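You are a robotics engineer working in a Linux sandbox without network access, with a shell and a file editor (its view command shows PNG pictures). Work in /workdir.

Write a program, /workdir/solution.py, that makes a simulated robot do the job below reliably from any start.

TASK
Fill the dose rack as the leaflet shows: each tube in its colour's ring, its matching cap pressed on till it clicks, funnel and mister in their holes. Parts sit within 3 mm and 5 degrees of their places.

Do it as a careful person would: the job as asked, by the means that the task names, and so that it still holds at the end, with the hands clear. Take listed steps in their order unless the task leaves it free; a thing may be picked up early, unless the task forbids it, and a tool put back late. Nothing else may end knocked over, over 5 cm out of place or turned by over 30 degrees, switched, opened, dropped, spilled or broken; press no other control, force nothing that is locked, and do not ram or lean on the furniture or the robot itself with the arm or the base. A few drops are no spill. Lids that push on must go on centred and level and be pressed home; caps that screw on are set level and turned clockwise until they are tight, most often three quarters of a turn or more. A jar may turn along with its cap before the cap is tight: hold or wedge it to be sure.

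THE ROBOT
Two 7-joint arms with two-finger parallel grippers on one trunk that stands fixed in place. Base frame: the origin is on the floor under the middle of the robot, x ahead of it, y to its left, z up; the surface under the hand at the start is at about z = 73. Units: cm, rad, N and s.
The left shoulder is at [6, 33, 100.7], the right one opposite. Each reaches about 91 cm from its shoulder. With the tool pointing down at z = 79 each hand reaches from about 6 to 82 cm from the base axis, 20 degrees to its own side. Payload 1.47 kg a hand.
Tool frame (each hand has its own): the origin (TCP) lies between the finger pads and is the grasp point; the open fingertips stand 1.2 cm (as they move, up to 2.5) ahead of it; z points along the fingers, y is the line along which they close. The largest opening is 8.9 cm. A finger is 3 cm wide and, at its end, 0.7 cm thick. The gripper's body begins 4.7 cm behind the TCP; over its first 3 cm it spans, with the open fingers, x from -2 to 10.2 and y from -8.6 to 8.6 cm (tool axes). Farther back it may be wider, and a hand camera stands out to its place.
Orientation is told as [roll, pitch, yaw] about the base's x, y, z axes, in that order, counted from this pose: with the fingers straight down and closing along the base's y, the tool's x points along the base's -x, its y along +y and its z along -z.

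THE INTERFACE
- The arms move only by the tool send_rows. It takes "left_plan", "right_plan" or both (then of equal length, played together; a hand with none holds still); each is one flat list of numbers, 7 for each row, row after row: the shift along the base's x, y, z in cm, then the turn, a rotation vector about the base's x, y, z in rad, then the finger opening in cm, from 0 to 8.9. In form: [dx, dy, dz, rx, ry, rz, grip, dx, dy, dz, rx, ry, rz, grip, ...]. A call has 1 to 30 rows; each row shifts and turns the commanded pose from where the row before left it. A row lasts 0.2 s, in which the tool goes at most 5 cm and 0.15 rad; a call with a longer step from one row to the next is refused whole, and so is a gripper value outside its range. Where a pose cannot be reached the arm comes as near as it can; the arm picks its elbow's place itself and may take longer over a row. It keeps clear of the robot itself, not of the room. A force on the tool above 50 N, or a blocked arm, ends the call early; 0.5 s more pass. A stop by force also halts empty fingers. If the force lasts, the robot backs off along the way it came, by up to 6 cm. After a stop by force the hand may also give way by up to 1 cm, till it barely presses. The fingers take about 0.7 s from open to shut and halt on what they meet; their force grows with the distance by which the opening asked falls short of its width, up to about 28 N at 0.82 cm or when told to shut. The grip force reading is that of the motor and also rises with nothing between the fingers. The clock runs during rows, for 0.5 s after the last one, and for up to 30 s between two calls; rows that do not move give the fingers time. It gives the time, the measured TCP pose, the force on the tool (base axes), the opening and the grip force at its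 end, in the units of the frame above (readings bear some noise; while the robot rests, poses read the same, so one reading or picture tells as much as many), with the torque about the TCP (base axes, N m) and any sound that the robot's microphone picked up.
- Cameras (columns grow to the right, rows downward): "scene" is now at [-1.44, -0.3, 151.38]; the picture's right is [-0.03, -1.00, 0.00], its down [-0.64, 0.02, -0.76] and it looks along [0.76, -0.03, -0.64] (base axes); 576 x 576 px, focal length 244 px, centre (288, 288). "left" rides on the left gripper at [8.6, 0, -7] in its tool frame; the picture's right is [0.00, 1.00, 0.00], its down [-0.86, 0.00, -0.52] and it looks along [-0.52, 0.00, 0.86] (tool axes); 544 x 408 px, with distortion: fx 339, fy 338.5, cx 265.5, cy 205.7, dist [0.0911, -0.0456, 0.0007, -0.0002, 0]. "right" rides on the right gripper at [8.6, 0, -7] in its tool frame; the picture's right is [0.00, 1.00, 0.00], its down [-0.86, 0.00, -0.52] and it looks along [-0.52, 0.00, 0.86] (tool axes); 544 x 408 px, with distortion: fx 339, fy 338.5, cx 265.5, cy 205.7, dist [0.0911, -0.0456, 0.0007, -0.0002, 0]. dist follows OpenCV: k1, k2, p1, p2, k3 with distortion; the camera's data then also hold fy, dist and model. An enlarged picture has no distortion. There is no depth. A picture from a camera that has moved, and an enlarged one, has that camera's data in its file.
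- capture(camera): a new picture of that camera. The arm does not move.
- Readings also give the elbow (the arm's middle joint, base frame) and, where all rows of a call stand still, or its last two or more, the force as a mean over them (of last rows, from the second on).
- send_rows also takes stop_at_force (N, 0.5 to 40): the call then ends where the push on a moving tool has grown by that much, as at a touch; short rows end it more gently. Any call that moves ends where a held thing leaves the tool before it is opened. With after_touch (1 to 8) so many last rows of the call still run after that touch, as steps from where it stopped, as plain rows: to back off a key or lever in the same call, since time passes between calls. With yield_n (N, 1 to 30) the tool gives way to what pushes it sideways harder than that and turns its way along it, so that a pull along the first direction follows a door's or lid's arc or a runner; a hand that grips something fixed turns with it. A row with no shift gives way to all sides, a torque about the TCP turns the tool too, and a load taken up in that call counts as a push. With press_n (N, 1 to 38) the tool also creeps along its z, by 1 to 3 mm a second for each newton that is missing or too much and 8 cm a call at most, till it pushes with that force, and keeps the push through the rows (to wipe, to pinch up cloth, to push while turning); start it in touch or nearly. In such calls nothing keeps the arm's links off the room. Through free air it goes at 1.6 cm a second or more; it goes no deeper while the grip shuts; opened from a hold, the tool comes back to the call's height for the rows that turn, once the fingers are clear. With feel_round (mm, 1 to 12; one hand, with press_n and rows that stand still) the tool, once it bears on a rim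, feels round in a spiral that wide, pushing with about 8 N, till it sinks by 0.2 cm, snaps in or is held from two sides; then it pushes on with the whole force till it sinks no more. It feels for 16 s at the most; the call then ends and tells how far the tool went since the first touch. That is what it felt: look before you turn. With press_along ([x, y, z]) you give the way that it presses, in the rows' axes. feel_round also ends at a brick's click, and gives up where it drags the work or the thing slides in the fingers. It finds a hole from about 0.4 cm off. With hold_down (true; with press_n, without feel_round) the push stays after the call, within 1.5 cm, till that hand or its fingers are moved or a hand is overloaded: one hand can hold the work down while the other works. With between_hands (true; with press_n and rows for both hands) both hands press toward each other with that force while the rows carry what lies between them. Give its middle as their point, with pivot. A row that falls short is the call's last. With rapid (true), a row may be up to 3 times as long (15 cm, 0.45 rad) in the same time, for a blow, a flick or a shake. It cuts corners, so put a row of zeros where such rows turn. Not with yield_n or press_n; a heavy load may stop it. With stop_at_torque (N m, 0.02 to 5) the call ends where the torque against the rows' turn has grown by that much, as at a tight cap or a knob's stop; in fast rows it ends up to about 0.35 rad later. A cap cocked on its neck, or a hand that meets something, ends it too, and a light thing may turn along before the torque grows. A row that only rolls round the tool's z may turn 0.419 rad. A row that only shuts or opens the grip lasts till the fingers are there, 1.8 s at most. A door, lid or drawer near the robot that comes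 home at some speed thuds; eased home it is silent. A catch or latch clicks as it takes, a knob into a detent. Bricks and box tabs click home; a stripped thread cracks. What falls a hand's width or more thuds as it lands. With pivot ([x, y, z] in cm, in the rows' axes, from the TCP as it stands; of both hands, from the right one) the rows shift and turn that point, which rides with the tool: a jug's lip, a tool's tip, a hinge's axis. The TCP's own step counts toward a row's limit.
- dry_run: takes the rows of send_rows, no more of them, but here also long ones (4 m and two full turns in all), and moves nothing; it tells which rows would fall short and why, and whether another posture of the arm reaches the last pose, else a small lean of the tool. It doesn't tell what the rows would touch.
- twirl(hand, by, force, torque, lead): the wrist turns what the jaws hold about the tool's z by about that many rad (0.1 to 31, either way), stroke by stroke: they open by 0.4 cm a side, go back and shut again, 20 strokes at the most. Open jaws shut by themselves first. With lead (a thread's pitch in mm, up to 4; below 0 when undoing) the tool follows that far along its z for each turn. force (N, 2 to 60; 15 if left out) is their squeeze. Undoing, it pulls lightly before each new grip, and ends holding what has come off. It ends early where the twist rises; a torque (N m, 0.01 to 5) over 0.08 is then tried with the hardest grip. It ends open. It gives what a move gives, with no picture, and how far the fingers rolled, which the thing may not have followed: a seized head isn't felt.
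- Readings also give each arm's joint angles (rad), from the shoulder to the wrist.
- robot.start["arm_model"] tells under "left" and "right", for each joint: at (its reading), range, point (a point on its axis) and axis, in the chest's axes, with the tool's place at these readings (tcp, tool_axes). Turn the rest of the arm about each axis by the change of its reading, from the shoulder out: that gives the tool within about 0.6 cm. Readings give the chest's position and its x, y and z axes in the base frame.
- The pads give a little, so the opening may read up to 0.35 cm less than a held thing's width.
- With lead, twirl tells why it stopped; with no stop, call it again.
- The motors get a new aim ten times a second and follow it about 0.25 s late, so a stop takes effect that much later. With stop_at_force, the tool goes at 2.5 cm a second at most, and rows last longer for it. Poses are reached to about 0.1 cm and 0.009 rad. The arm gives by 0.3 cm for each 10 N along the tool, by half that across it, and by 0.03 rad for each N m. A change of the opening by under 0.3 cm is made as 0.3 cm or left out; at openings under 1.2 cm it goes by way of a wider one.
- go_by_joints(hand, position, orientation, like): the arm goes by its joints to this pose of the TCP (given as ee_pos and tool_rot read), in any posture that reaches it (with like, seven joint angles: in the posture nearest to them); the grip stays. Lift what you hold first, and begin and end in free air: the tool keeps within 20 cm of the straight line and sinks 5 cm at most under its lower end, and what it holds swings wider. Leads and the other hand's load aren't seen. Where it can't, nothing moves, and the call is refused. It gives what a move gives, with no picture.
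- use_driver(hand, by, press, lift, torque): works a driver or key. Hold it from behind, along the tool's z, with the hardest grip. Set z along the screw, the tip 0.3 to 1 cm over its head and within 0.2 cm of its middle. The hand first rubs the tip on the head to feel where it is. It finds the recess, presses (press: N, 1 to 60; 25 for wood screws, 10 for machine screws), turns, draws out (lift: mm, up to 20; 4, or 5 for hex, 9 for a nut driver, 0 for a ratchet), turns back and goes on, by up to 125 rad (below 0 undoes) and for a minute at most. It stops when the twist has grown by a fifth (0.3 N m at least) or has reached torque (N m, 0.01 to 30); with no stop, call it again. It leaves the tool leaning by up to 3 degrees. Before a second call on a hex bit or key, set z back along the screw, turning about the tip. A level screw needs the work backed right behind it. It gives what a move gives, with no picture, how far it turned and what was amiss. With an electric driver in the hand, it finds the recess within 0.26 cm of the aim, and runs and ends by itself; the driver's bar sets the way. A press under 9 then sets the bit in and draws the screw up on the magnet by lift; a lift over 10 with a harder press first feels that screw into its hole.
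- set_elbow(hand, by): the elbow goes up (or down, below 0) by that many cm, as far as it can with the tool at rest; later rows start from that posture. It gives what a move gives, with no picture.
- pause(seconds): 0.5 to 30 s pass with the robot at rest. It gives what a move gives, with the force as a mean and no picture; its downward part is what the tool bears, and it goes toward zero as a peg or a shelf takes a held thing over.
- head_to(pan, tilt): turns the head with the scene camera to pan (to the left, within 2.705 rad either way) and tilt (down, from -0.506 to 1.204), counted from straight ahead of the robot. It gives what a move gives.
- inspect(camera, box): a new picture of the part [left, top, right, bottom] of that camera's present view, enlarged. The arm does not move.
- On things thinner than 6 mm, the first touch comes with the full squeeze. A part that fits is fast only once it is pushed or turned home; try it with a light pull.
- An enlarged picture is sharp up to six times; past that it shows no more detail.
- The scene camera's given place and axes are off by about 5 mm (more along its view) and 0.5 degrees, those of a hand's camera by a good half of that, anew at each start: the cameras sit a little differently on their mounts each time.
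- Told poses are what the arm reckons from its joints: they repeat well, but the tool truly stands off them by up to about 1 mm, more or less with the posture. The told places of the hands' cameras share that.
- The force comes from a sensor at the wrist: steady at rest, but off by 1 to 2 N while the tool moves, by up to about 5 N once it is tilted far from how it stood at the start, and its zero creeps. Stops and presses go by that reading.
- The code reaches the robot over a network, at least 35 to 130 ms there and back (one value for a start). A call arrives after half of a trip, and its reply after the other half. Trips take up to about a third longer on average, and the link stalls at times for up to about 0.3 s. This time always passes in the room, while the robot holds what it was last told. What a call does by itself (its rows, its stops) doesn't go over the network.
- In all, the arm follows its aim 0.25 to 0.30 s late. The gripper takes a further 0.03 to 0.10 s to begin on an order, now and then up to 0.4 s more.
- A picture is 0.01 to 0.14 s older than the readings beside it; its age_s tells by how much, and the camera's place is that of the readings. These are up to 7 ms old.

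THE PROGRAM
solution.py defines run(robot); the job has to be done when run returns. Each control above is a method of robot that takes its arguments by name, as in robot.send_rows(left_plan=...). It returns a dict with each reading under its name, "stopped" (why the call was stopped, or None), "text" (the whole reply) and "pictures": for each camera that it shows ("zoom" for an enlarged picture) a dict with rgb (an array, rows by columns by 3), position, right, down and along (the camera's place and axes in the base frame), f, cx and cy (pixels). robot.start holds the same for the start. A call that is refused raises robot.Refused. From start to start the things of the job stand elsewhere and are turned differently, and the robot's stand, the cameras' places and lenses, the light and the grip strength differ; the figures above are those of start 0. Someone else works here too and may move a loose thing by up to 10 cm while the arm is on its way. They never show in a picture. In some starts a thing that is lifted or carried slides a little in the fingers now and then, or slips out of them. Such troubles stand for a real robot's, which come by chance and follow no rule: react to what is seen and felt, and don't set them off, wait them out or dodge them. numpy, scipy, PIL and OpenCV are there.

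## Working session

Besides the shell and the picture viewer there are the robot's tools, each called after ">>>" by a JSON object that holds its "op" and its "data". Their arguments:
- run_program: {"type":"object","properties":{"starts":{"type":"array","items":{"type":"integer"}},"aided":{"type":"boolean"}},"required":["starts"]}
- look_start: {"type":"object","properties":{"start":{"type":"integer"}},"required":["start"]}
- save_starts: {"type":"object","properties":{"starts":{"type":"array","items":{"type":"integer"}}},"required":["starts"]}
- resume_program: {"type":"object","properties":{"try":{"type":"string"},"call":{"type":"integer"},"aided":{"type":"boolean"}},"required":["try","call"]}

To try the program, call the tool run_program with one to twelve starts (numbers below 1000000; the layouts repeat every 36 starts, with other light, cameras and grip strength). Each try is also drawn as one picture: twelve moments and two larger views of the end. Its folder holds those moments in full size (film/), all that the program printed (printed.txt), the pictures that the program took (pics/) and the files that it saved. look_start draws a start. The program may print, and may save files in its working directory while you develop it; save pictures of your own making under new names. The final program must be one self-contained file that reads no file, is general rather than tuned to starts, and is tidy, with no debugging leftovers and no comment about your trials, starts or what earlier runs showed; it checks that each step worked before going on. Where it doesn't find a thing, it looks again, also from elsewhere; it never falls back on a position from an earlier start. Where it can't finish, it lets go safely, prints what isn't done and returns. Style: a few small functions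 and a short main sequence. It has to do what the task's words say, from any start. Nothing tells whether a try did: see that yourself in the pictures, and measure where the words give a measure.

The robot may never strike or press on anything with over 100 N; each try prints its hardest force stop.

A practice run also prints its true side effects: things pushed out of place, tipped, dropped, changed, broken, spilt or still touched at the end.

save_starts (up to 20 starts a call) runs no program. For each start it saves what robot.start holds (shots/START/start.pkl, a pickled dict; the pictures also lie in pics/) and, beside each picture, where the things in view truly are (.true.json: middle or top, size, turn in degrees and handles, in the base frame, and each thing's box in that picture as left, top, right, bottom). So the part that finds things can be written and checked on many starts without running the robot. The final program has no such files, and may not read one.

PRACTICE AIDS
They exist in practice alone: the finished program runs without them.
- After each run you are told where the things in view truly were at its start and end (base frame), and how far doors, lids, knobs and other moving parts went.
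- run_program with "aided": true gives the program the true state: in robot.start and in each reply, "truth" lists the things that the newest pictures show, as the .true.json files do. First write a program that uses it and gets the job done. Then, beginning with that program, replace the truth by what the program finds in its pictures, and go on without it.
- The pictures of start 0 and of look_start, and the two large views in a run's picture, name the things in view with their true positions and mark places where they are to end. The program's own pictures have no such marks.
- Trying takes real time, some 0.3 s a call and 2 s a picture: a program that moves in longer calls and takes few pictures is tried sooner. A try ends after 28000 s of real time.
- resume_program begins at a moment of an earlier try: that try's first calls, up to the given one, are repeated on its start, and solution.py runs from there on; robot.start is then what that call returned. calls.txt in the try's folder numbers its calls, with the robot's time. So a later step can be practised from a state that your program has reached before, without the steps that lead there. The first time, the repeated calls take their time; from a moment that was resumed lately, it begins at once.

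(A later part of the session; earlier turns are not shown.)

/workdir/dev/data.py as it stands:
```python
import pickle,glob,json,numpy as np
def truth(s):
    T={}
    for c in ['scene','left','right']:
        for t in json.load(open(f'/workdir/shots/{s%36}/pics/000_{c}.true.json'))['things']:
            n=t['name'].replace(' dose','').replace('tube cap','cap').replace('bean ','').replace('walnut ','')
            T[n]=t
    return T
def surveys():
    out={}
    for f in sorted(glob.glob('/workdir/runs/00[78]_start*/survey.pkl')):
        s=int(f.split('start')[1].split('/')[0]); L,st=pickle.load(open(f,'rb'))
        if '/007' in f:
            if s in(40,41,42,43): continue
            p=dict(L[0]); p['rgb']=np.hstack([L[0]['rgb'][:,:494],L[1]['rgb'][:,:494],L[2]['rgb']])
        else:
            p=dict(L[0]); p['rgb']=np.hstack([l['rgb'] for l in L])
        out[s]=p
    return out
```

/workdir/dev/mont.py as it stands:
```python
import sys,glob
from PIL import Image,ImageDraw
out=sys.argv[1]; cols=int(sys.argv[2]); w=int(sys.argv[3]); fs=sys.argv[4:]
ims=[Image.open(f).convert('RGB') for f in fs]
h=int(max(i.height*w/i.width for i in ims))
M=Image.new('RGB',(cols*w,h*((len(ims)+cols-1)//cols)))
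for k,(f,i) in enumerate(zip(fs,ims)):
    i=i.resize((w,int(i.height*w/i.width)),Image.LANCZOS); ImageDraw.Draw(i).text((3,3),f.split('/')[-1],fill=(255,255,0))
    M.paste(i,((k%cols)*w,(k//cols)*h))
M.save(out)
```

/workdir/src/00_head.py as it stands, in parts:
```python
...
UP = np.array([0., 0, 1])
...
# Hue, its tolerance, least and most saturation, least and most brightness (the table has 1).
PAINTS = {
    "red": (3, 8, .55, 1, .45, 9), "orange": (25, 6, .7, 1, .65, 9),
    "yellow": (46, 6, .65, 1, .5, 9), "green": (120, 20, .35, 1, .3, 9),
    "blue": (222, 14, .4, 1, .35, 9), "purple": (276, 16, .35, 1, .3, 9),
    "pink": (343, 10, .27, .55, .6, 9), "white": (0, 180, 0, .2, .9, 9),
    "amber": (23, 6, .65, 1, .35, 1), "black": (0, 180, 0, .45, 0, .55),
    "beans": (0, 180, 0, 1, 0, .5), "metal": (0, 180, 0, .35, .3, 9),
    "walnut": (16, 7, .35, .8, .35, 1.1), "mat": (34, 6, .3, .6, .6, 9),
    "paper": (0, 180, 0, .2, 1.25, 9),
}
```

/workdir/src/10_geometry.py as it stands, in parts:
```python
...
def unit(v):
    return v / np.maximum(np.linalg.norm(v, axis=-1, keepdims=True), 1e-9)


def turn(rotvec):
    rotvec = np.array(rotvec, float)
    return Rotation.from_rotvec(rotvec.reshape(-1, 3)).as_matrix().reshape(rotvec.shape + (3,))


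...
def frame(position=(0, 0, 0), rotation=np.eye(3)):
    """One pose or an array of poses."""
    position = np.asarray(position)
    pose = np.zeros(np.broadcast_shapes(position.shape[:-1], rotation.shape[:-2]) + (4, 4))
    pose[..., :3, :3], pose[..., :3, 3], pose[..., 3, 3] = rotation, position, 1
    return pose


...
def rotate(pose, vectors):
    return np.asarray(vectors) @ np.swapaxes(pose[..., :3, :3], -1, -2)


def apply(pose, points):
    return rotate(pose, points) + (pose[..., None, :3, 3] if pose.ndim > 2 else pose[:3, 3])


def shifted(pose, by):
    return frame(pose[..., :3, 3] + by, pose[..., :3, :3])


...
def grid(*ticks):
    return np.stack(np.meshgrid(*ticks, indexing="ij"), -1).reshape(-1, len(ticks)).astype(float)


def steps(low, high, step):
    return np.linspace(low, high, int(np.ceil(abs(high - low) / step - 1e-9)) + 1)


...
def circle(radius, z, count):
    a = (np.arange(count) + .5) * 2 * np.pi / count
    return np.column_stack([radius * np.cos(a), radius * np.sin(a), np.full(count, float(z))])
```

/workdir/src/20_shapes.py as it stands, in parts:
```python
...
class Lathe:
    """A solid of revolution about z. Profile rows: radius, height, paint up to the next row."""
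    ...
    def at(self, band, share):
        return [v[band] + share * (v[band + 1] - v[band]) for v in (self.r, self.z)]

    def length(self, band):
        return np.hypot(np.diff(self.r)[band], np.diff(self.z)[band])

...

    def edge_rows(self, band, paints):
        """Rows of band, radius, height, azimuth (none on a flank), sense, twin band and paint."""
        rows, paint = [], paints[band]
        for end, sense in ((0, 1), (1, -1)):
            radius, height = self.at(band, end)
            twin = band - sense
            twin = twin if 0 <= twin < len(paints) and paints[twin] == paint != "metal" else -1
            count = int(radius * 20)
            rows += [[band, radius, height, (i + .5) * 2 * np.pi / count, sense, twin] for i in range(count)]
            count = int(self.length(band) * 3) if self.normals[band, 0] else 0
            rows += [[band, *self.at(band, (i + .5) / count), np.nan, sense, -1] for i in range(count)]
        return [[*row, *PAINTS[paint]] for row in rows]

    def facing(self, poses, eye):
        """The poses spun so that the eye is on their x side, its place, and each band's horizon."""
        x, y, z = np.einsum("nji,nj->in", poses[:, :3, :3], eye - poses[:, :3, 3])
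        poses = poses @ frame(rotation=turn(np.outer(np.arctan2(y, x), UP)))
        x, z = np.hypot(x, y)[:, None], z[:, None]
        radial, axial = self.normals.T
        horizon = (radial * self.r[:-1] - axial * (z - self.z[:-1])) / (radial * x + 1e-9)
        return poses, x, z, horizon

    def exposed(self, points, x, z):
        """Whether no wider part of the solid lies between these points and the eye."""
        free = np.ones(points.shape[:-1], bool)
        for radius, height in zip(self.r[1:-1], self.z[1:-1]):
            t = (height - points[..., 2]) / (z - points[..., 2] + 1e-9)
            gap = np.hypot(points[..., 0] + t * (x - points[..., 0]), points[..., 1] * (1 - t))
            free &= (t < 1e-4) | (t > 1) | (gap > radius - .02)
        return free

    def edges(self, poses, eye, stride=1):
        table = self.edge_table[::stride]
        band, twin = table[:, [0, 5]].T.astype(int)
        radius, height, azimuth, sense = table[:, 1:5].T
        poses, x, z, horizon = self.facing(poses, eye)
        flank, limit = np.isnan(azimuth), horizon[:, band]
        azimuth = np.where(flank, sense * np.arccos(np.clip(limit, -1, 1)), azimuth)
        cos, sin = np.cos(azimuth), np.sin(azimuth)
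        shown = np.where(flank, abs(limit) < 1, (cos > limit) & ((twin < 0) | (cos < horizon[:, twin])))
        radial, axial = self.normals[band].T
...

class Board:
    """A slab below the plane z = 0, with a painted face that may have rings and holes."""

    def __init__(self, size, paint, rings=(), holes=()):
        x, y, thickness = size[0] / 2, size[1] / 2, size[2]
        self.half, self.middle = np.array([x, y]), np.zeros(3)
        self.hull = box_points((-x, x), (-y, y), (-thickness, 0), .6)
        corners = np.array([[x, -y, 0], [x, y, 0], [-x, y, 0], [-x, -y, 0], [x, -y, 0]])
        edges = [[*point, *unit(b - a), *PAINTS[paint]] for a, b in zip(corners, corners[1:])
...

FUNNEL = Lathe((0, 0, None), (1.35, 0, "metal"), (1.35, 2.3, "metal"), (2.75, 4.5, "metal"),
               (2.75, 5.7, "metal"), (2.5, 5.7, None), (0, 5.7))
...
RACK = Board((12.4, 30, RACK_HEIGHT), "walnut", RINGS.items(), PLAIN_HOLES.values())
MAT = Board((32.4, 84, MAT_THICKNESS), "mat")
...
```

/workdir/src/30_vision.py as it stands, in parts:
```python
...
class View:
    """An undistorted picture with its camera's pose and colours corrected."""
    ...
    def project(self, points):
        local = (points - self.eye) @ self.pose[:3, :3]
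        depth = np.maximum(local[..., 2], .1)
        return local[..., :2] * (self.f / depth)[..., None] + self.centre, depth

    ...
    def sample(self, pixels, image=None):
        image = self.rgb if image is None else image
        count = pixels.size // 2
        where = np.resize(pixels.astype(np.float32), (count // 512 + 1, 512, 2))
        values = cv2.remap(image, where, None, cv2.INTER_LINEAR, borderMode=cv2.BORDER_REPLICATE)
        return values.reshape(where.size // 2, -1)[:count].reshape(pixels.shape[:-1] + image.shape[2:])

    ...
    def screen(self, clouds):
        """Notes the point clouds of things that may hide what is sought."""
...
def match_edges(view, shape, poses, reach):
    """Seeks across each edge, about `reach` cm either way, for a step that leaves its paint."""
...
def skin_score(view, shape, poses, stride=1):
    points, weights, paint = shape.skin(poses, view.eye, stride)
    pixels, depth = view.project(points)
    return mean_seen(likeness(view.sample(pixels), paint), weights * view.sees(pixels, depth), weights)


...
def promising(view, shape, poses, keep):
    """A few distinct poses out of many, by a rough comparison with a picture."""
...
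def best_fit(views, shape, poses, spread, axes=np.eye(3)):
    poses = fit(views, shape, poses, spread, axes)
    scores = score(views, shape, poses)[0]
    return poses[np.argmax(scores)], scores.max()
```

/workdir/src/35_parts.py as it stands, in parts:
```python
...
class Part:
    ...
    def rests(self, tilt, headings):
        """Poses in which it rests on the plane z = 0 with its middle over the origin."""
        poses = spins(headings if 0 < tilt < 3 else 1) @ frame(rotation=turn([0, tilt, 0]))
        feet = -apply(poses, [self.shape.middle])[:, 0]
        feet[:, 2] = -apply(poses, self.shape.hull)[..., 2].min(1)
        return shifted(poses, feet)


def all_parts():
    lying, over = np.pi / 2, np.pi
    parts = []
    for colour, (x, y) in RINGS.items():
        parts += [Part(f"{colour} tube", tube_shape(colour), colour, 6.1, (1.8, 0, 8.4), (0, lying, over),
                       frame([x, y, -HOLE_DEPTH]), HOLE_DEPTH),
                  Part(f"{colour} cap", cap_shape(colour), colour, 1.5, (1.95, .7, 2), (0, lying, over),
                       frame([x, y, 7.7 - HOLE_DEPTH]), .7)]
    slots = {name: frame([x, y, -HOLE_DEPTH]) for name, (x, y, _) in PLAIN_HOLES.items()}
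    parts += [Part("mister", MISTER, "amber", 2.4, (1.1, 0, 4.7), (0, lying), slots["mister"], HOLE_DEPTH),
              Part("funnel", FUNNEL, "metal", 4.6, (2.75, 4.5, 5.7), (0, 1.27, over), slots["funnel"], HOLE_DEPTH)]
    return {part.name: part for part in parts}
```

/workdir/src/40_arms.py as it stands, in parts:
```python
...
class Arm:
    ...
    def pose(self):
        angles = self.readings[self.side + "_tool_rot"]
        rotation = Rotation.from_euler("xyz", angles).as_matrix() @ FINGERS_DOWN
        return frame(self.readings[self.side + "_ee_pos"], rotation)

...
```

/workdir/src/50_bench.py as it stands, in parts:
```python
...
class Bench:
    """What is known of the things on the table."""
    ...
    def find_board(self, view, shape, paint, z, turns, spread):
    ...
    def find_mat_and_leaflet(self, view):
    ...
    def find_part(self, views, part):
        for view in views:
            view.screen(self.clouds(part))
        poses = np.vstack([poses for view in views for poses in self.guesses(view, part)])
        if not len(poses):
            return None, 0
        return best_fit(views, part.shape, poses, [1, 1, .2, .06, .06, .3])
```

```bash
cd /workdir; cat >> dev/vis.py <<'E'
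def survey_view(s,S={}):
    if not S: S.update(surveys())
    p=S[s]; v=View(p,np.eye(4),1.)
    g=np.median(v.sample(v.project(grid(np.arange(32,42),np.arange(-35,35),[73]))[0]),0)
    v=View(p,np.eye(4),g); T=truth(s); b=Bench()
    R,sc=b.find_board(v,RACK,'walnut',77.5,np.arange(72)*np.pi/36,[2,2,1,.03,.03,.2])
    r=T['rack']; d=np.array(r['centre'])+1.75*R[:3,2]-R[:3,3]
    v=View(p,frame(v.pose[:3,:3].T@d),g); b.rack=shifted(R,d); b.find_mat_and_leaflet(v)
    return v,b,T
def crop(view,shape,pose,half=5.5,size=280,text='',marks=True):
    p,d=view.project(apply(pose,shape.middle)); h=half*view.f/d; k=size/(2*h)
    import copy
    v=copy.copy(view); A=np.array([[k,0,(size-1)/2-k*p[0]],[0,k,(size-1)/2-k*p[1]]])
    im=cv2.warpAffine(np.clip(view.rgb*130,0,255).astype(np.uint8),A,(size,size),flags=cv2.INTER_CUBIC)
    if marks:
        m=match_edges(view,shape,pose[None],.1); px=view.project(m.points[0])[0]@A[:,:2].T+A[:,2]
        for p,s,sh,q,o,sl in zip(px,m.seen[0],m.shown[0],m.quality[0],m.offsets[0],m.slack[0]):
            if sh and abs(p).max()<5000: cv2.circle(im,tuple((p*16).astype(int)),12,((0,255,255) if q>.4 and abs(o)<sl else (255,0,255)) if s else (0,0,255),-1,cv2.LINE_AA,4)
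    cv2.putText(im,text,(3,12),0,.42,(255,255,0),1,cv2.LINE_AA); return im
def sheet(ims,cols,f='/workdir/mine/m.png'):
    ims=ims+[ims[0]*0]*(-len(ims)%cols); Image.fromarray(np.vstack([np.hstack(ims[i:i+cols]) for i in range(0,len(ims),cols)])).save(f)
E
cat > /tmp/a.py <<'E'
exec(open('/workdir/dev/vis.py').read())
ims=[]
for n,L in (('funnel',[36,48,52,56,54,63]),('mister',[36,52,55,57,63,64])):
  for mk in (False,True):
    for s in L:
        v,b,T=survey_view(s); part=b.parts[n]; t=T[n]; v.screen([])
        H=part.rests(part.tilts[int(t['tilt']>40)],16); H=shifted(H,np.array(t['centre'])-apply(H,[part.shape.middle])[:,0])
        P,sc=best_fit([v],part.shape,H,[1,1,.2,.06,.06,.3])
        ims.append(crop(v,part.shape,P,text=f'{s} {sc:.2f} skin {skin_score(v,part.shape,P[None])[0]:.2f}',marks=mk))
        if mk and n=='mister': print(s,cv2.cvtColor(v.sample(v.project(apply(P,[[0,0,1.5],[0,0,3],[0,0,5.8],[0,0,7]]))[0])[None],cv2.COLOR_RGB2HSV)[0].round(2).tolist())
sheet(ims,6)
E
python /tmp/a.py
```

```text
36 [[25.049999237060547, 0.8399999737739563, 0.6800000071525574], [25.18000030517578, 0.8600000143051147, 0.6700000166893005], [338.94000244140625, 0.10999999940395355, 0.2199999988079071], [31.299999237060547, 0.12999999523162842, 0.27000001072883606]]
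52 [[25.389999389648438, 0.8199999928474426, 0.6200000047683716], [26.030000686645508, 0.8299999833106995, 0.6700000166893005], [24.65999984741211, 0.2800000011920929, 0.1899999976158142], [293.4800109863281, 0.009999999776482582, 0.3400000035762787]]
55 [[24.889999389648438, 0.8100000023841858, 0.6700000166893005], [25.139999389648438, 0.8199999928474426, 0.7300000190734863], [17.670000076293945, 0.25999999046325684, 0.20000000298023224], [344.6000061035156, 0.05999999865889549, 0.4399999976158142]]
57 [[15.600000381469727, 0.33000001311302185, 1.2699999809265137], [14.279999732971191, 0.28999999165534973, 1.3600000143051147], [323.5299987792969, 0.05000000074505806, 0.49000000953674316], [291.4599914550781, 0.019999999552965164, 0.4699999988079071]]
63 [[23.739999771118164, 0.2800000011920929, 0.4000000059604645], [34.099998474121094, 0.25, 0.4300000071525574], [5.840000152587891, 0.09000000357627869, 0.30000001192092896], [8.329999923706055, 0.07000000029802322, 0.3400000035762787]]
64 [[18.399999618530273, 0.3700000047683716, 1.4299999475479126], [18.389999389648438, 0.4099999964237213, 1.3700000047683716], [15.960000038146973, 0.3199999928474426, 0.6399999856948853], [326.1700134277344, 0.029999999329447746, 0.5099999904632568]]
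```

View /workdir/mine/m.png

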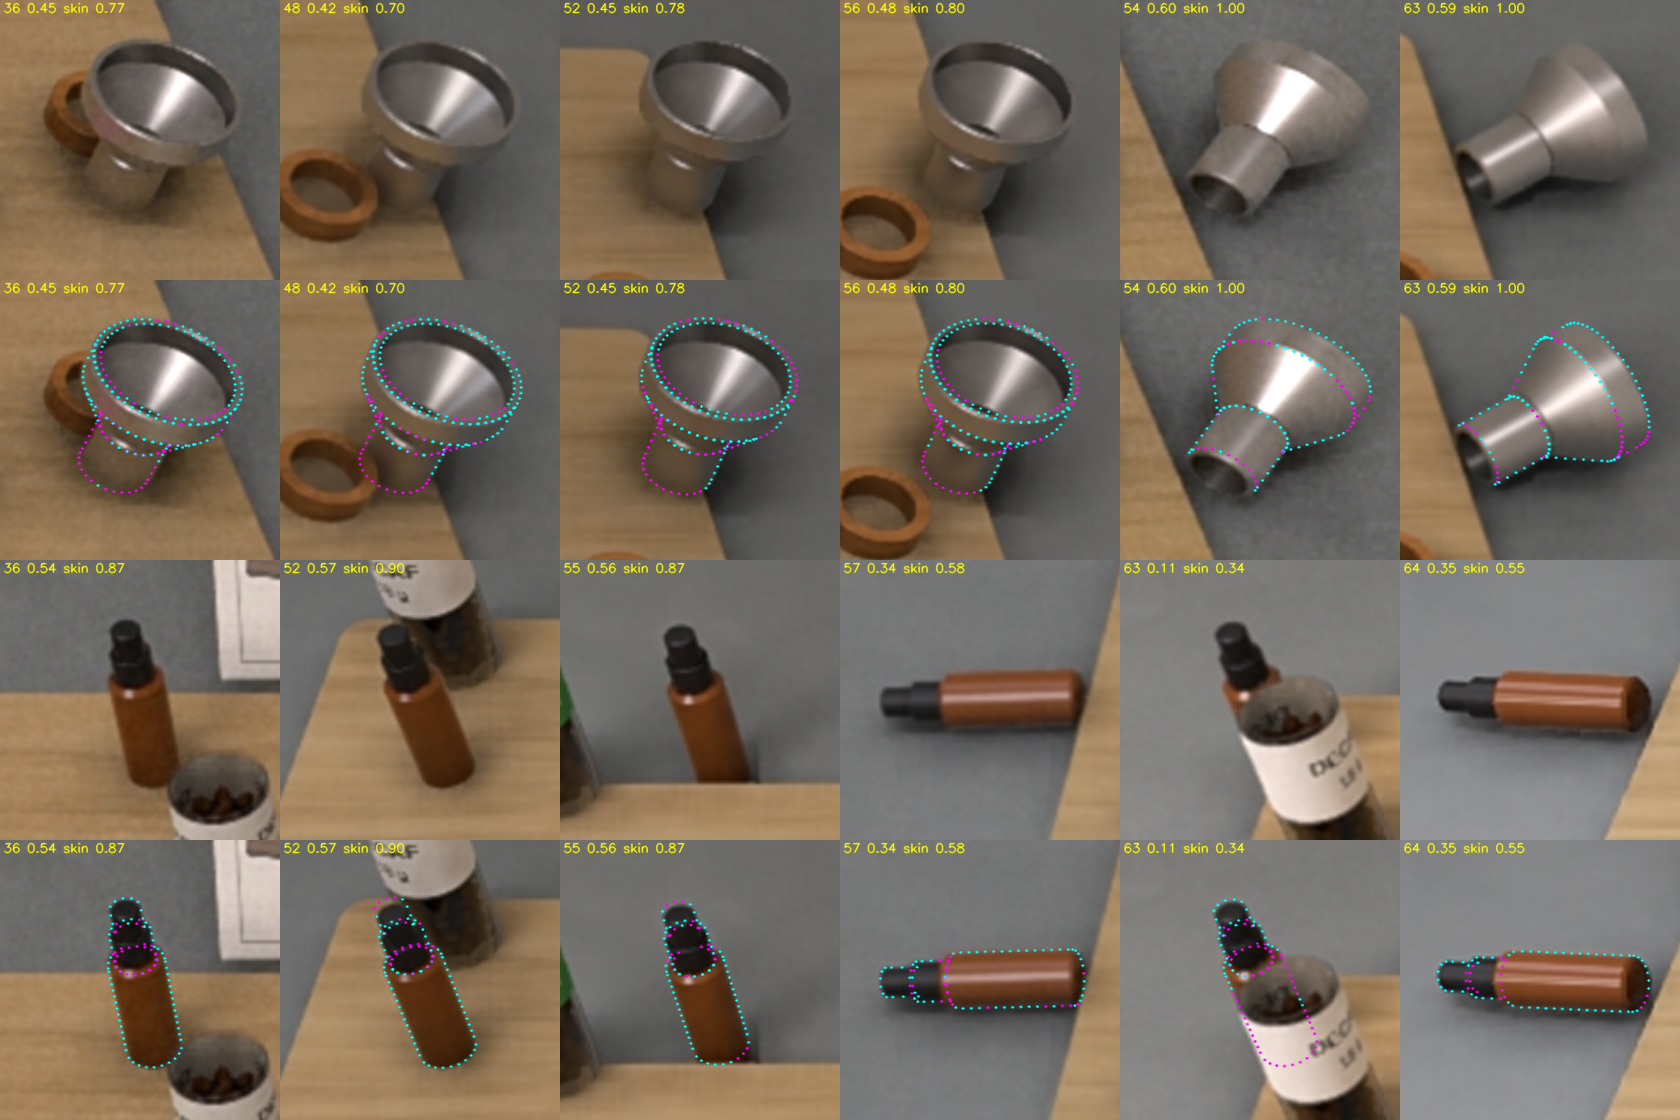

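```bash
cd /workdir; python - <<'E'
s=open('src/20_shapes.py').read()
a=s.index('    def edge_rows'); b=s.index('class Board')
s=s[:a]+'''    def edge_rows(self, band, paints):
        """Rows of band, radius, height, azimuth (none on a flank), sense, twin band and paint."""
        rows, paint = [], paints[band]
        for end, sense in ((0, 1), (1, -1)):
            radius, height = self.at(band, end)
            twin = band - sense
            twin = twin if 0 <= twin < len(paints) and paints[twin] == paint != "metal" else -1
            count = int(radius * 20)
            rows += [[band, radius, height, (i + .5) * 2 * np.pi / count, sense, twin] for i in range(count)]
            count = int(self.length(band) * 3) if self.normals[band, 0] > 0 else 0
            rows += [[band, *self.at(band, (i + .5) / count), np.nan, sense, -1] for i in range(count)]
        return [[*row, *PAINTS[paint]] for row in rows]

    def facing(self, poses, eye):
        """The poses spun so that the eye is on their x side, and its x and z there."""
        x, y, z = np.einsum("nji,nj->in", poses[:, :3, :3], eye - poses[:, :3, 3])
        spun = poses @ frame(rotation=turn(np.outer(np.arctan2(y, x), UP)))
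        return spun, np.hypot(x, y)[:, None], z[:, None]

    def exposed(self, points, band, x, z):
        """Whether no other part of the solid lies between these points and the eye."""
        px, py, pz = np.moveaxis(points, -1, 0)

        def gap(t):
            return np.hypot(px + t * (x - px), py * (1 - t))

        top = np.argmax(self.z)
        t = (py ** 2 - px * (x - px)) / ((x - px) ** 2 + py ** 2 + 1e-9)
        free = (t < 0) | (gap(t) > np.interp(pz + t * (z - pz), self.z[:top + 1], self.r[:top + 1], 0, 0) - .03)
        for radius, height in zip(self.r[1:top + 1], self.z[1:top + 1]):
            t = (height - pz) / (z - pz + 1e-9)
            free &= (t < 1e-4) | (t > 1) | (gap(t) > radius - .03)
        through_mouth = (t > -1e-4) & (gap(t) < self.r[top + 1] + .01)
        return np.where(band > top, through_mouth, free)

    def edges(self, poses, eye, stride=1):
        table = self.edge_table[::stride]
        band, twin = table[:, [0, 5]].T.astype(int)
        radius, height, azimuth, sense = table[:, 1:5].T
        poses, x, z = self.facing(poses, eye)
        radial, axial = self.normals.T
        gain, need = radial * x, radial * self.r[:-1] - axial * (z - self.z[:-1])
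        flank, horizon = np.isnan(azimuth), (need / (gain + 1e-9))[:, band]
        azimuth = np.where(flank, sense * np.arccos(np.clip(horizon, -1, 1)), azimuth)
        cos, sin = np.cos(azimuth), np.sin(azimuth)
        faces, twin_faces = (gain[:, i] * cos > need[:, i] for i in (band, twin))
        points = np.stack([radius * cos, radius * sin, height + 0 * cos], -1)
        shown = np.where(flank, abs(horizon) < 1, faces & ~(twin_faces & (twin >= 0)))
        radial, axial = self.normals[band].T
        along = np.where(flank[:, None], np.stack([-axial * cos, -axial * sin, radial + 0 * cos], -1),
                         np.stack([-sin, cos, 0 * cos], -1)) * sense[:, None]
        return apply(poses, points), rotate(poses, along), shown & self.exposed(points, band, x, z), table[:, 6:]

    def skin(self, poses, eye, stride=1):
        table = self.skin_table[::stride]
        band, (radius, height, azimuth) = table[:, 0].astype(int), table[:, 1:4].T
        radial, axial = self.normals[band].T
        poses, x, z = self.facing(poses, eye)
        local = np.column_stack([radius * np.cos(azimuth), radius * np.sin(azimuth), height])
        normals = rotate(poses, np.column_stack([radial * np.cos(azimuth), radial * np.sin(azimuth), axial]))
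        points = apply(poses, local)
        weights = np.clip(np.sum(normals * unit(eye - points), -1) - .2, 0, 1)
        return points, weights * self.exposed(local, band, x, z), table[:, 4:]


'''+s[b:]
a=s.index('FUNNEL = '); b=s.index('RACK = ')
s=s[:a]+'''FUNNEL = Lathe((0, 0, None), (1.1, 0, "metal"), (1.35, 0, "mirror"), (1.35, 2.35, "mirror"), (2.75, 4.5, "metal"),
               (2.75, 5.7, "metal"), (2.55, 5.7, None), (2.55, 4.55, "metal"), (1.15, 2.4, None), (0, 2.4))
MISTER = Lathe((0, 0, "amber"), (1.1, 0, "amber"), (1.1, 4.7, "amber"), (.8, 4.9, "black"),
               (.8, 6.3, "black"), (.58, 6.3, "black"), (.58, 7.6, "black"), (0, 7.6))
'''+s[b:]
open('src/20_shapes.py','w').write(s)
s=open('src/00_head.py').read()
s=s.replace('"amber": (23, 6, .65, 1, .35, 1)','"amber": (21, 6, .35, 1, .35, 1.4)').replace('''"paper": (0, 180, 0, .2, 1.25, 9),''','''"paper": (0, 180, 0, .2, 1.25, 9), "mirror": (0, 180, 0, .55, .3, 9),''')
open('src/00_head.py','w').write(s)
s=open('src/35_parts.py').read()
s=s.replace("(1.8, 0, 8.4), (0, lying, over)","(1.8, 0, 8.4), (0, lying)")
open('src/35_parts.py','w').write(s)
E
python /tmp/a.py >/dev/null; cat > /tmp/b.py <<'E'
exec(open('/workdir/dev/vis.py').read())
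from collections import defaultdict
D=defaultdict(list); names={tuple(map(float,v)):k for k,v in PAINTS.items()}
def add(v,shape,P,tag):
    pts,w,paint=shape.skin(P[None],v.eye); px,d=v.project(pts); hsv=cv2.cvtColor(v.sample(px),cv2.COLOR_RGB2HSV)[0]
    for h,ww,p in zip(hsv,w[0],paint):
        if ww>.15: D[names[tuple(p)],tag].append(h)
for s in surveys():
    v,b,T=survey_view(s); add(v,RACK,b.rack,'rack'); add(v,MAT,b.mat,'mat')
    for n,part in b.parts.items():
        if n in T:
            t=T[n]; H=part.rests(part.tilts[int(t['tilt']>40)],16); H=shifted(H,np.array(t['centre'])-apply(H,[part.shape.middle])[:,0])
            P,sc=best_fit([v],part.shape,H,[1,1,.2,.2,.2,.3])
        else: P,sc=b.find_part([v],part); v.screen([])
        if sc>.3 and (n in T or P[2,2]>.8): add(v,part.shape,P,n.split()[-1])
for k in sorted(D):
    a=np.array(D[k]); h0=PAINTS[k[0]][0]; a[:,0]=(a[:,0]-h0+180)%360-180+h0
    q=np.percentile(a,[5,20,50,80,95],axis=0); print(k,len(a),'H',q[:,0].round(),'S',q[:,1].round(2),'V',q[:,2].round(2))
E
python /tmp/b.py
```

```text
('amber', 'mister') 629 H [18. 22. 25. 26. 28.] S [0.4  0.64 0.76 0.82 0.86] V [0.44 0.55 0.66 0.81 1.08]
('beans', 'tube') 5086 H [10. 23. 30. 32. 34.] S [0.22 0.41 0.55 0.62 0.77] V [0.23 0.32 0.41 0.55 0.7 ]
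('black', 'cap') 312 H [-128.  -84.  -16.   23.  112.] S [0.04 0.06 0.15 0.36 0.6 ] V [0.38 0.41 0.52 0.67 0.76]
('black', 'mister') 257 H [-63.   7.  22.  29.  33.] S [0.03 0.08 0.22 0.4  0.72] V [0.18 0.2  0.25 0.39 0.77]
('blue', 'cap') 791 H [222. 223. 224. 226. 229.] S [0.42 0.52 0.6  0.65 0.68] V [0.56 0.87 1.46 1.55 1.66]
('blue', 'rack') 220 H [223. 224. 224. 225. 226.] S [0.58 0.6  0.62 0.64 0.66] V [1.28 1.31 1.37 1.42 1.45]
('blue', 'tube') 772 H [221. 222. 223. 226. 238.] S [0.19 0.46 0.67 0.71 0.72] V [0.6  0.77 0.94 1.08 1.24]
('green', 'cap') 815 H [ 96. 116. 120. 121. 122.] S [0.44 0.5  0.54 0.56 0.59] V [0.54 0.7  1.02 1.07 1.1 ]
('green', 'rack') 220 H [114. 117. 119. 121. 122.] S [0.43 0.45 0.46 0.49 0.51] V [1.04 1.07 1.12 1.18 1.22]
('green', 'tube') 781 H [ 92. 107. 115. 119. 122.] S [0.25 0.47 0.56 0.59 0.61] V [0.54 0.64 0.76 0.91 1.19]
('mat', 'mat') 1620 H [ 4. 24. 32. 34. 34.] S [0.37 0.41 0.43 0.49 0.74] V [0.27 0.86 1.22 1.34 1.45]
('metal', 'funnel') 1001 H [ 7. 19. 26. 30. 33.] S [0.05 0.09 0.12 0.26 0.39] V [0.59 0.7  0.8  0.98 1.58]
('mirror', 'funnel') 461 H [20. 27. 31. 33. 34.] S [0.09 0.14 0.38 0.42 0.45] V [0.54 0.62 0.71 0.82 1.18]
('orange', 'cap') 658 H [22. 23. 24. 25. 26.] S [0.68 0.74 0.8  0.86 0.9 ] V [0.89 1.21 1.84 1.97 2.08]
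('orange', 'rack') 220 H [24. 24. 24. 25. 25.] S [0.73 0.75 0.77 0.79 0.81] V [1.73 1.77 1.82 1.93 1.97]
('orange', 'tube') 771 H [22. 24. 25. 26. 26.] S [0.78 0.84 0.88 0.9  0.92] V [0.88 1.11 1.34 1.5  1.65]
('pink', 'cap') 826 H [339. 340. 342. 348. 354.] S [0.35 0.37 0.39 0.41 0.44] V [0.99 1.24 1.71 1.83 1.93]
('pink', 'rack') 220 H [338. 339. 340. 342. 343.] S [0.34 0.35 0.36 0.37 0.38] V [1.8  1.84 1.89 1.94 2.03]
('pink', 'tube') 771 H [345. 346. 347. 350. 354.] S [0.38 0.41 0.42 0.44 0.46] V [0.87 1.1  1.29 1.46 1.62]
('purple', 'cap') 809 H [270. 271. 272. 274. 297.] S [0.39 0.46 0.51 0.56 0.58] V [0.51 0.71 1.26 1.38 1.47]
('purple', 'rack') 220 H [272. 273. 274. 276. 278.] S [0.5  0.51 0.52 0.54 0.56] V [1.09 1.13 1.18 1.26 1.31]
('purple', 'tube') 737 H [274. 278. 280. 285. 300.] S [0.23 0.47 0.57 0.6  0.61] V [0.52 0.67 0.82 0.97 1.12]
('red', 'cap') 818 H [-1.  0.  2.  5.  9.] S [0.58 0.62 0.69 0.75 0.8 ] V [0.73 0.95 1.56 1.67 1.73]
('red', 'rack') 220 H [1. 2. 2. 3. 3.] S [0.64 0.66 0.68 0.71 0.72] V [1.41 1.49 1.54 1.6  1.64]
('red', 'tube') 776 H [3. 4. 4. 5. 8.] S [0.46 0.72 0.8  0.81 0.83] V [0.79 0.97 1.14 1.24 1.38]
('walnut', 'rack') 800 H [18. 19. 20. 21. 22.] S [0.51 0.57 0.6  0.64 0.68] V [0.71 0.74 0.8  0.86 0.9 ]
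('white', 'cap') 816 H [12. 17. 22. 27. 31.] S [0.04 0.06 0.07 0.1  0.18] V [0.98 1.3  1.81 1.87 1.96]
('white', 'rack') 220 H [-2.  9. 15. 20. 24.] S [0.03 0.04 0.05 0.07 0.08] V [1.83 1.87 1.93 2.   2.07]
('white', 'tube') 805 H [-2. 18. 25. 29. 31.] S [0.03 0.06 0.12 0.18 0.23] V [0.89 1.17 1.37 1.62 2.09]
('yellow', 'cap') 815 H [43. 44. 46. 46. 47.] S [0.69 0.76 0.83 0.86 0.88] V [0.95 1.25 1.7  1.82 1.9 ]
('yellow', 'rack') 220 H [45. 45. 46. 46. 47.] S [0.7  0.72 0.75 0.77 0.8 ] V [1.79 1.83 1.88 1.93 2.01]
('yellow', 'tube') 780 H [40. 42. 44. 45. 46.] S [0.74 0.81 0.87 0.9  0.92] V [0.87 1.09 1.29 1.44 1.58]
```

View /workdir/mine/m.png

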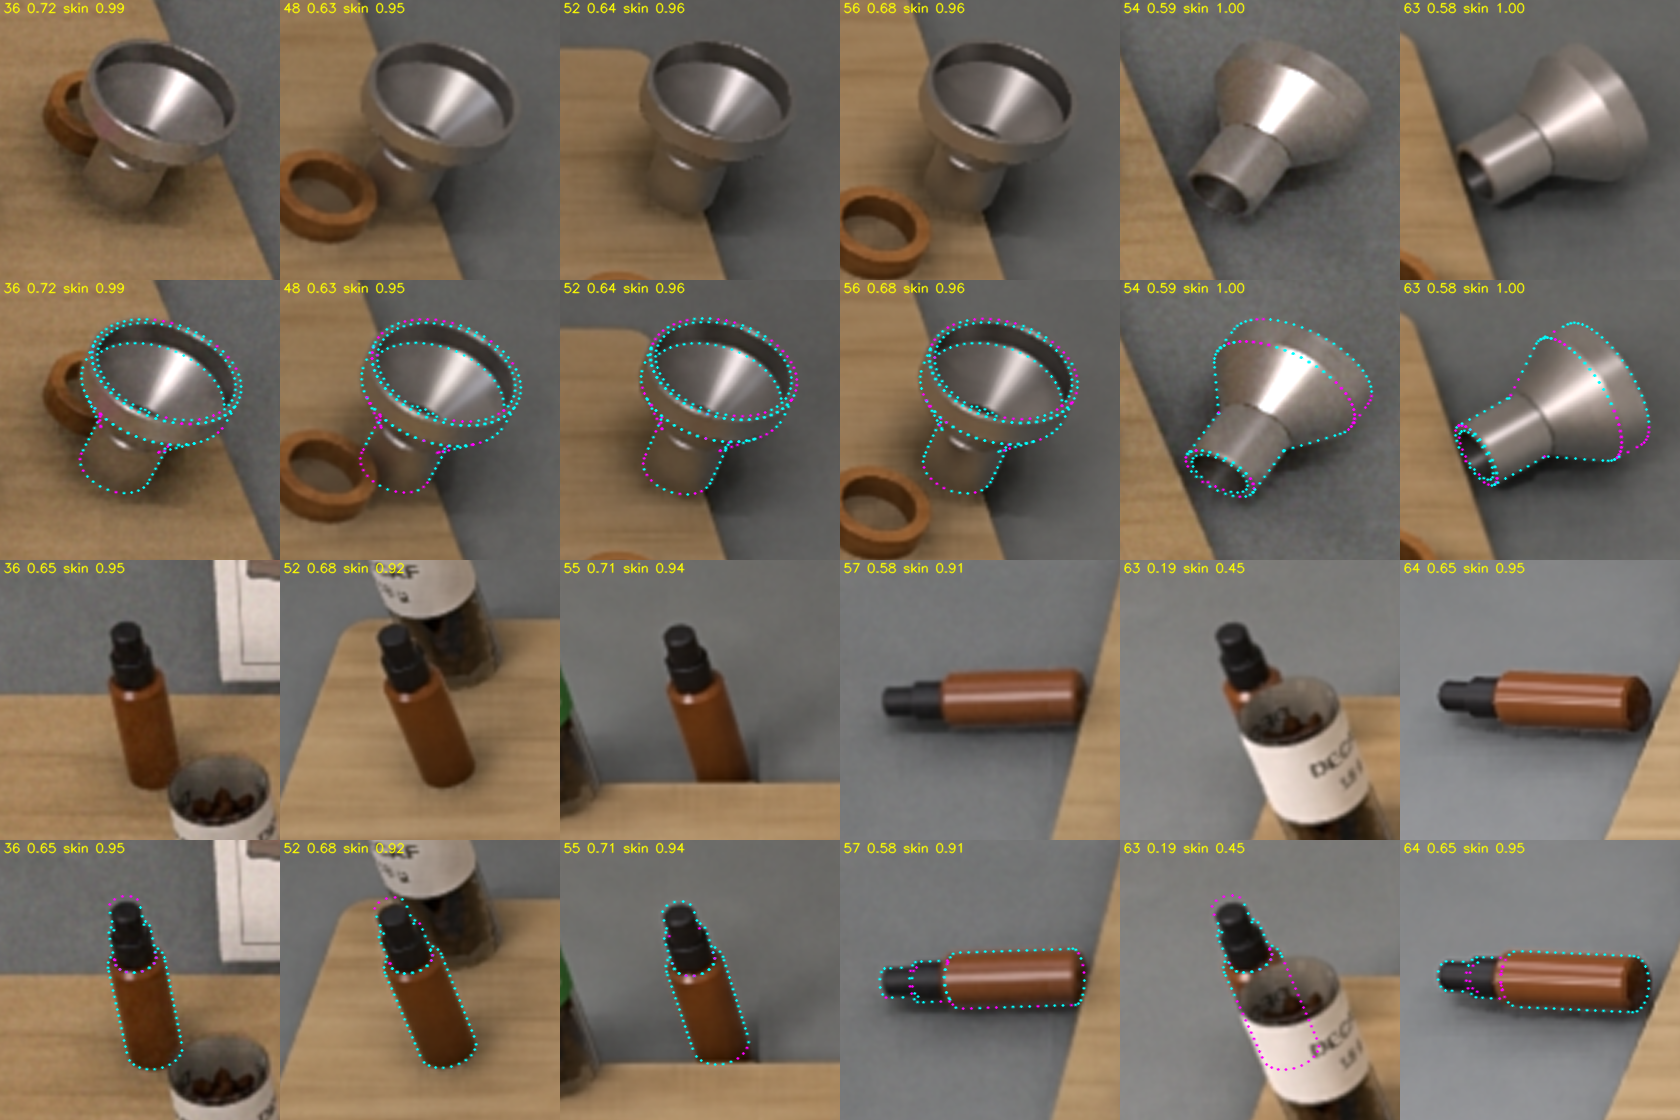

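```bash
cd /workdir; python - <<'E'
s=open('src/00_head.py').read()
a=s.index('PAINTS = {')
s=s[:a]+'''PAINTS = {
    "red": (3, 7, .55, 1, .5, 9), "orange": (24, 5, .68, 1, .8, 9),
    "yellow": (45, 5, .65, 1, .6, 9), "green": (116, 20, .38, 1, .35, 9),
    "blue": (224, 12, .4, 1, .4, 9), "purple": (278, 16, .38, 1, .35, 9),
    "pink": (346, 10, .3, .52, .65, 9), "white": (0, 180, 0, .2, .95, 9),
    "amber": (22, 5, .4, 1, .35, 1.3), "black": (0, 180, 0, .45, 0, .6),
    "beans": (0, 180, 0, 1, 0, .55), "metal": (0, 180, 0, .3, .3, 9),
    "mirror": (0, 180, 0, .5, .3, 9), "walnut": (19, 5, .42, .75, .4, 1.1),
    "oak": (27, 4, .6, .85, .45, 1.4), "mat": (33, 4, .33, .55, .6, 9),
    "paper": (0, 180, 0, .2, 1.25, 9),
}


'''
open('src/00_head.py','w').write(s)
E
cat > /tmp/b.py <<'E'
exec(open('/workdir/dev/vis.py').read())
ims=[]
for s in (45,52,53,56,57,64):
    v,b,T=survey_view(s); v.screen([])
    for off,r0,r1 in (((3,38),1.35,1.85),((3,-38),1.55,2.05)):
        sh=Lathe((0,0,None),(r1,0,'oak'),(r1,1.2,'oak'),(r0,1.2,None),(r0,0,None),(0,0))
        H=promising(v,sh,b.mat@frame(np.array([*off,0])+grid(steps(-4,4,.4),steps(-4,4,.4),[0])),10)
        P,sc=best_fit([v],sh,H,[1,1,.01,.001,.001,.001]); print(s,round(sc,2),(np.linalg.inv(b.mat)@P)[:3,3].round(1),cv2.cvtColor(v.sample(v.project(apply(P,[[-r1+.25,0,1.2],[-r1,0,.6]]))[0])[None],cv2.COLOR_RGB2HSV)[0].astype(float).round(2).tolist())
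        ims.append(crop(v,sh,P,3.5))
sheet(ims,6)
E
python /tmp/b.py; python dev/t_detect.py
```

```text
45 0.34 [ 1.  37.3 -0. ] [[27.72, 0.61, 1.3], [28.14, 0.7, 0.71]]
45 0.51 [  1.  -37.4  -0. ] [[27.2, 0.66, 1.1], [27.8, 0.73, 0.58]]
52 0.37 [ 0.7 37.2 -0. ] [[27.0, 0.58, 1.35], [28.92, 0.75, 0.66]]
52 0.54 [  0.5 -37.5  -0. ] [[27.58, 0.67, 1.03], [28.42, 0.76, 0.57]]
53 0.34 [ 0.9 37.1 -0. ] [[26.8, 0.58, 1.32], [27.88, 0.74, 0.7]]
53 0.57 [  1.  -37.3  -0. ] [[27.25, 0.64, 1.05], [27.83, 0.77, 0.52]]
56 0.32 [ 0.2 37.1 -0. ] [[26.5, 0.59, 1.12], [27.58, 0.76, 0.56]]
56 0.59 [  0.6 -37.3  -0. ] [[27.44, 0.67, 1.1], [28.03, 0.74, 0.62]]
57 0.27 [ 1.  37.1 -0. ] [[27.01, 0.58, 1.23], [28.76, 0.73, 0.71]]
57 0.47 [  0.9 -37.4  -0. ] [[27.6, 0.65, 1.09], [29.32, 0.75, 0.64]]
64 0.32 [ 0.6 37.3 -0. ] [[27.62, 0.54, 1.43], [27.97, 0.74, 0.75]]
64 0.5 [  0.5 -37.5  -0. ] [[27.58, 0.67, 1.08], [27.25, 0.75, 0.63]]
3.6s 36 leaf [27.4  7.  11.9] 
    mister sc 0.69 err 4.3 tilt 84/0
3.6s 37 leaf [27.   7.4 12. ] 
5.6s 38 leaf [27.6  5.8 12.2] 
    funnel sc 0.44 err 65.4 tilt 80/73
4.9s 39 leaf [28.   4.4 11.8] 
4.9s 44 leaf [27.9 -5.2 12.1] 
    funnel sc 0.65 err 2.0 tilt 1/0
4.6s 45 leaf [28.   1.2 12.1] 
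    orange cap sc 0.29 tilt 177 at [ 62. -45.  76.]
5.1s 46 leaf [27.6 -1.1 11.8] 
    funnel sc 0.71 err 1.7 tilt 1/0
4.1s 47 leaf [27.2  7.1 12. ] 
4.5s 41 leaf [27.4  7.2 12. ] 
4.3s 43 leaf [27.2  7.4 12. ] 
5.0s 48 leaf [28.2  7.1 11.8] 
    mister sc 0.69 err 4.3 tilt 86/0
4.6s 49 leaf [27.2  7.1 12. ] 
    mister sc 0.67 err 4.4 tilt 81/0
3.8s 52 leaf [26.3  7.1 11.9] 
4.5s 53 leaf [27.8  7.2 12. ] 
    purple tube sc 0.32 err 0.3 tilt 2/0
    yellow cap sc 0.64 err 0.7 tilt 8/29
    mister sc 0.77 err 1.7 tilt 3/0
7.7s 54 leaf [27.6  8.8 12. ] 
    purple tube sc 0.64 err 1.8 tilt 1/0
    blue cap sc 0.50 err 0.7 tilt 3/25
    mister sc 0.67 err 4.0 tilt 88/0
    funnel sc 0.44 err 63.7 tilt 82/72
4.8s 55 leaf [28.2  0.9 11.9] 
    green cap sc 0.58 err 0.7 tilt 5/30
4.6s 56 leaf [27.   7.4 12. ] 
    purple cap sc 0.49 tilt 2 at [44. 27. 73.]
5.6s 57 leaf [27.4  6.6 12. ] 
    orange cap sc 0.33 tilt 176 at [ 61. -50.  76.]
5.9s 63 leaf [27.4  7.3 12. ] 
    mister sc 0.13 err 10.0 tilt 92/0
    funnel sc 0.44 err 70.7 tilt 73/72
4.5s 64 leaf [26.8 10.8 12.1] 
    orange cap sc 0.38 tilt 1 at [49. 23. 73.]
```

View /workdir/mine/m.png

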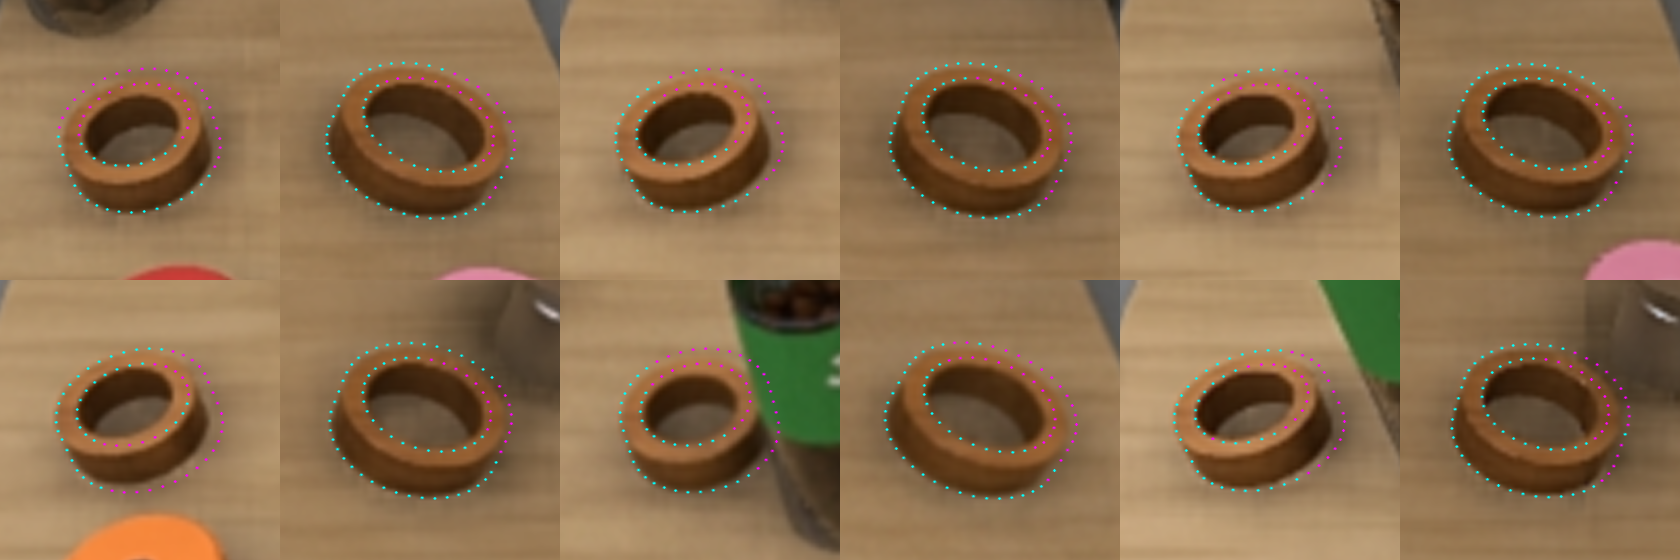

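```bash
cd /workdir; python dev/mont.py mine/m.png 1 1500 mine/d45.png mine/d57.png mine/d63.png
```

```text
(no output)
```

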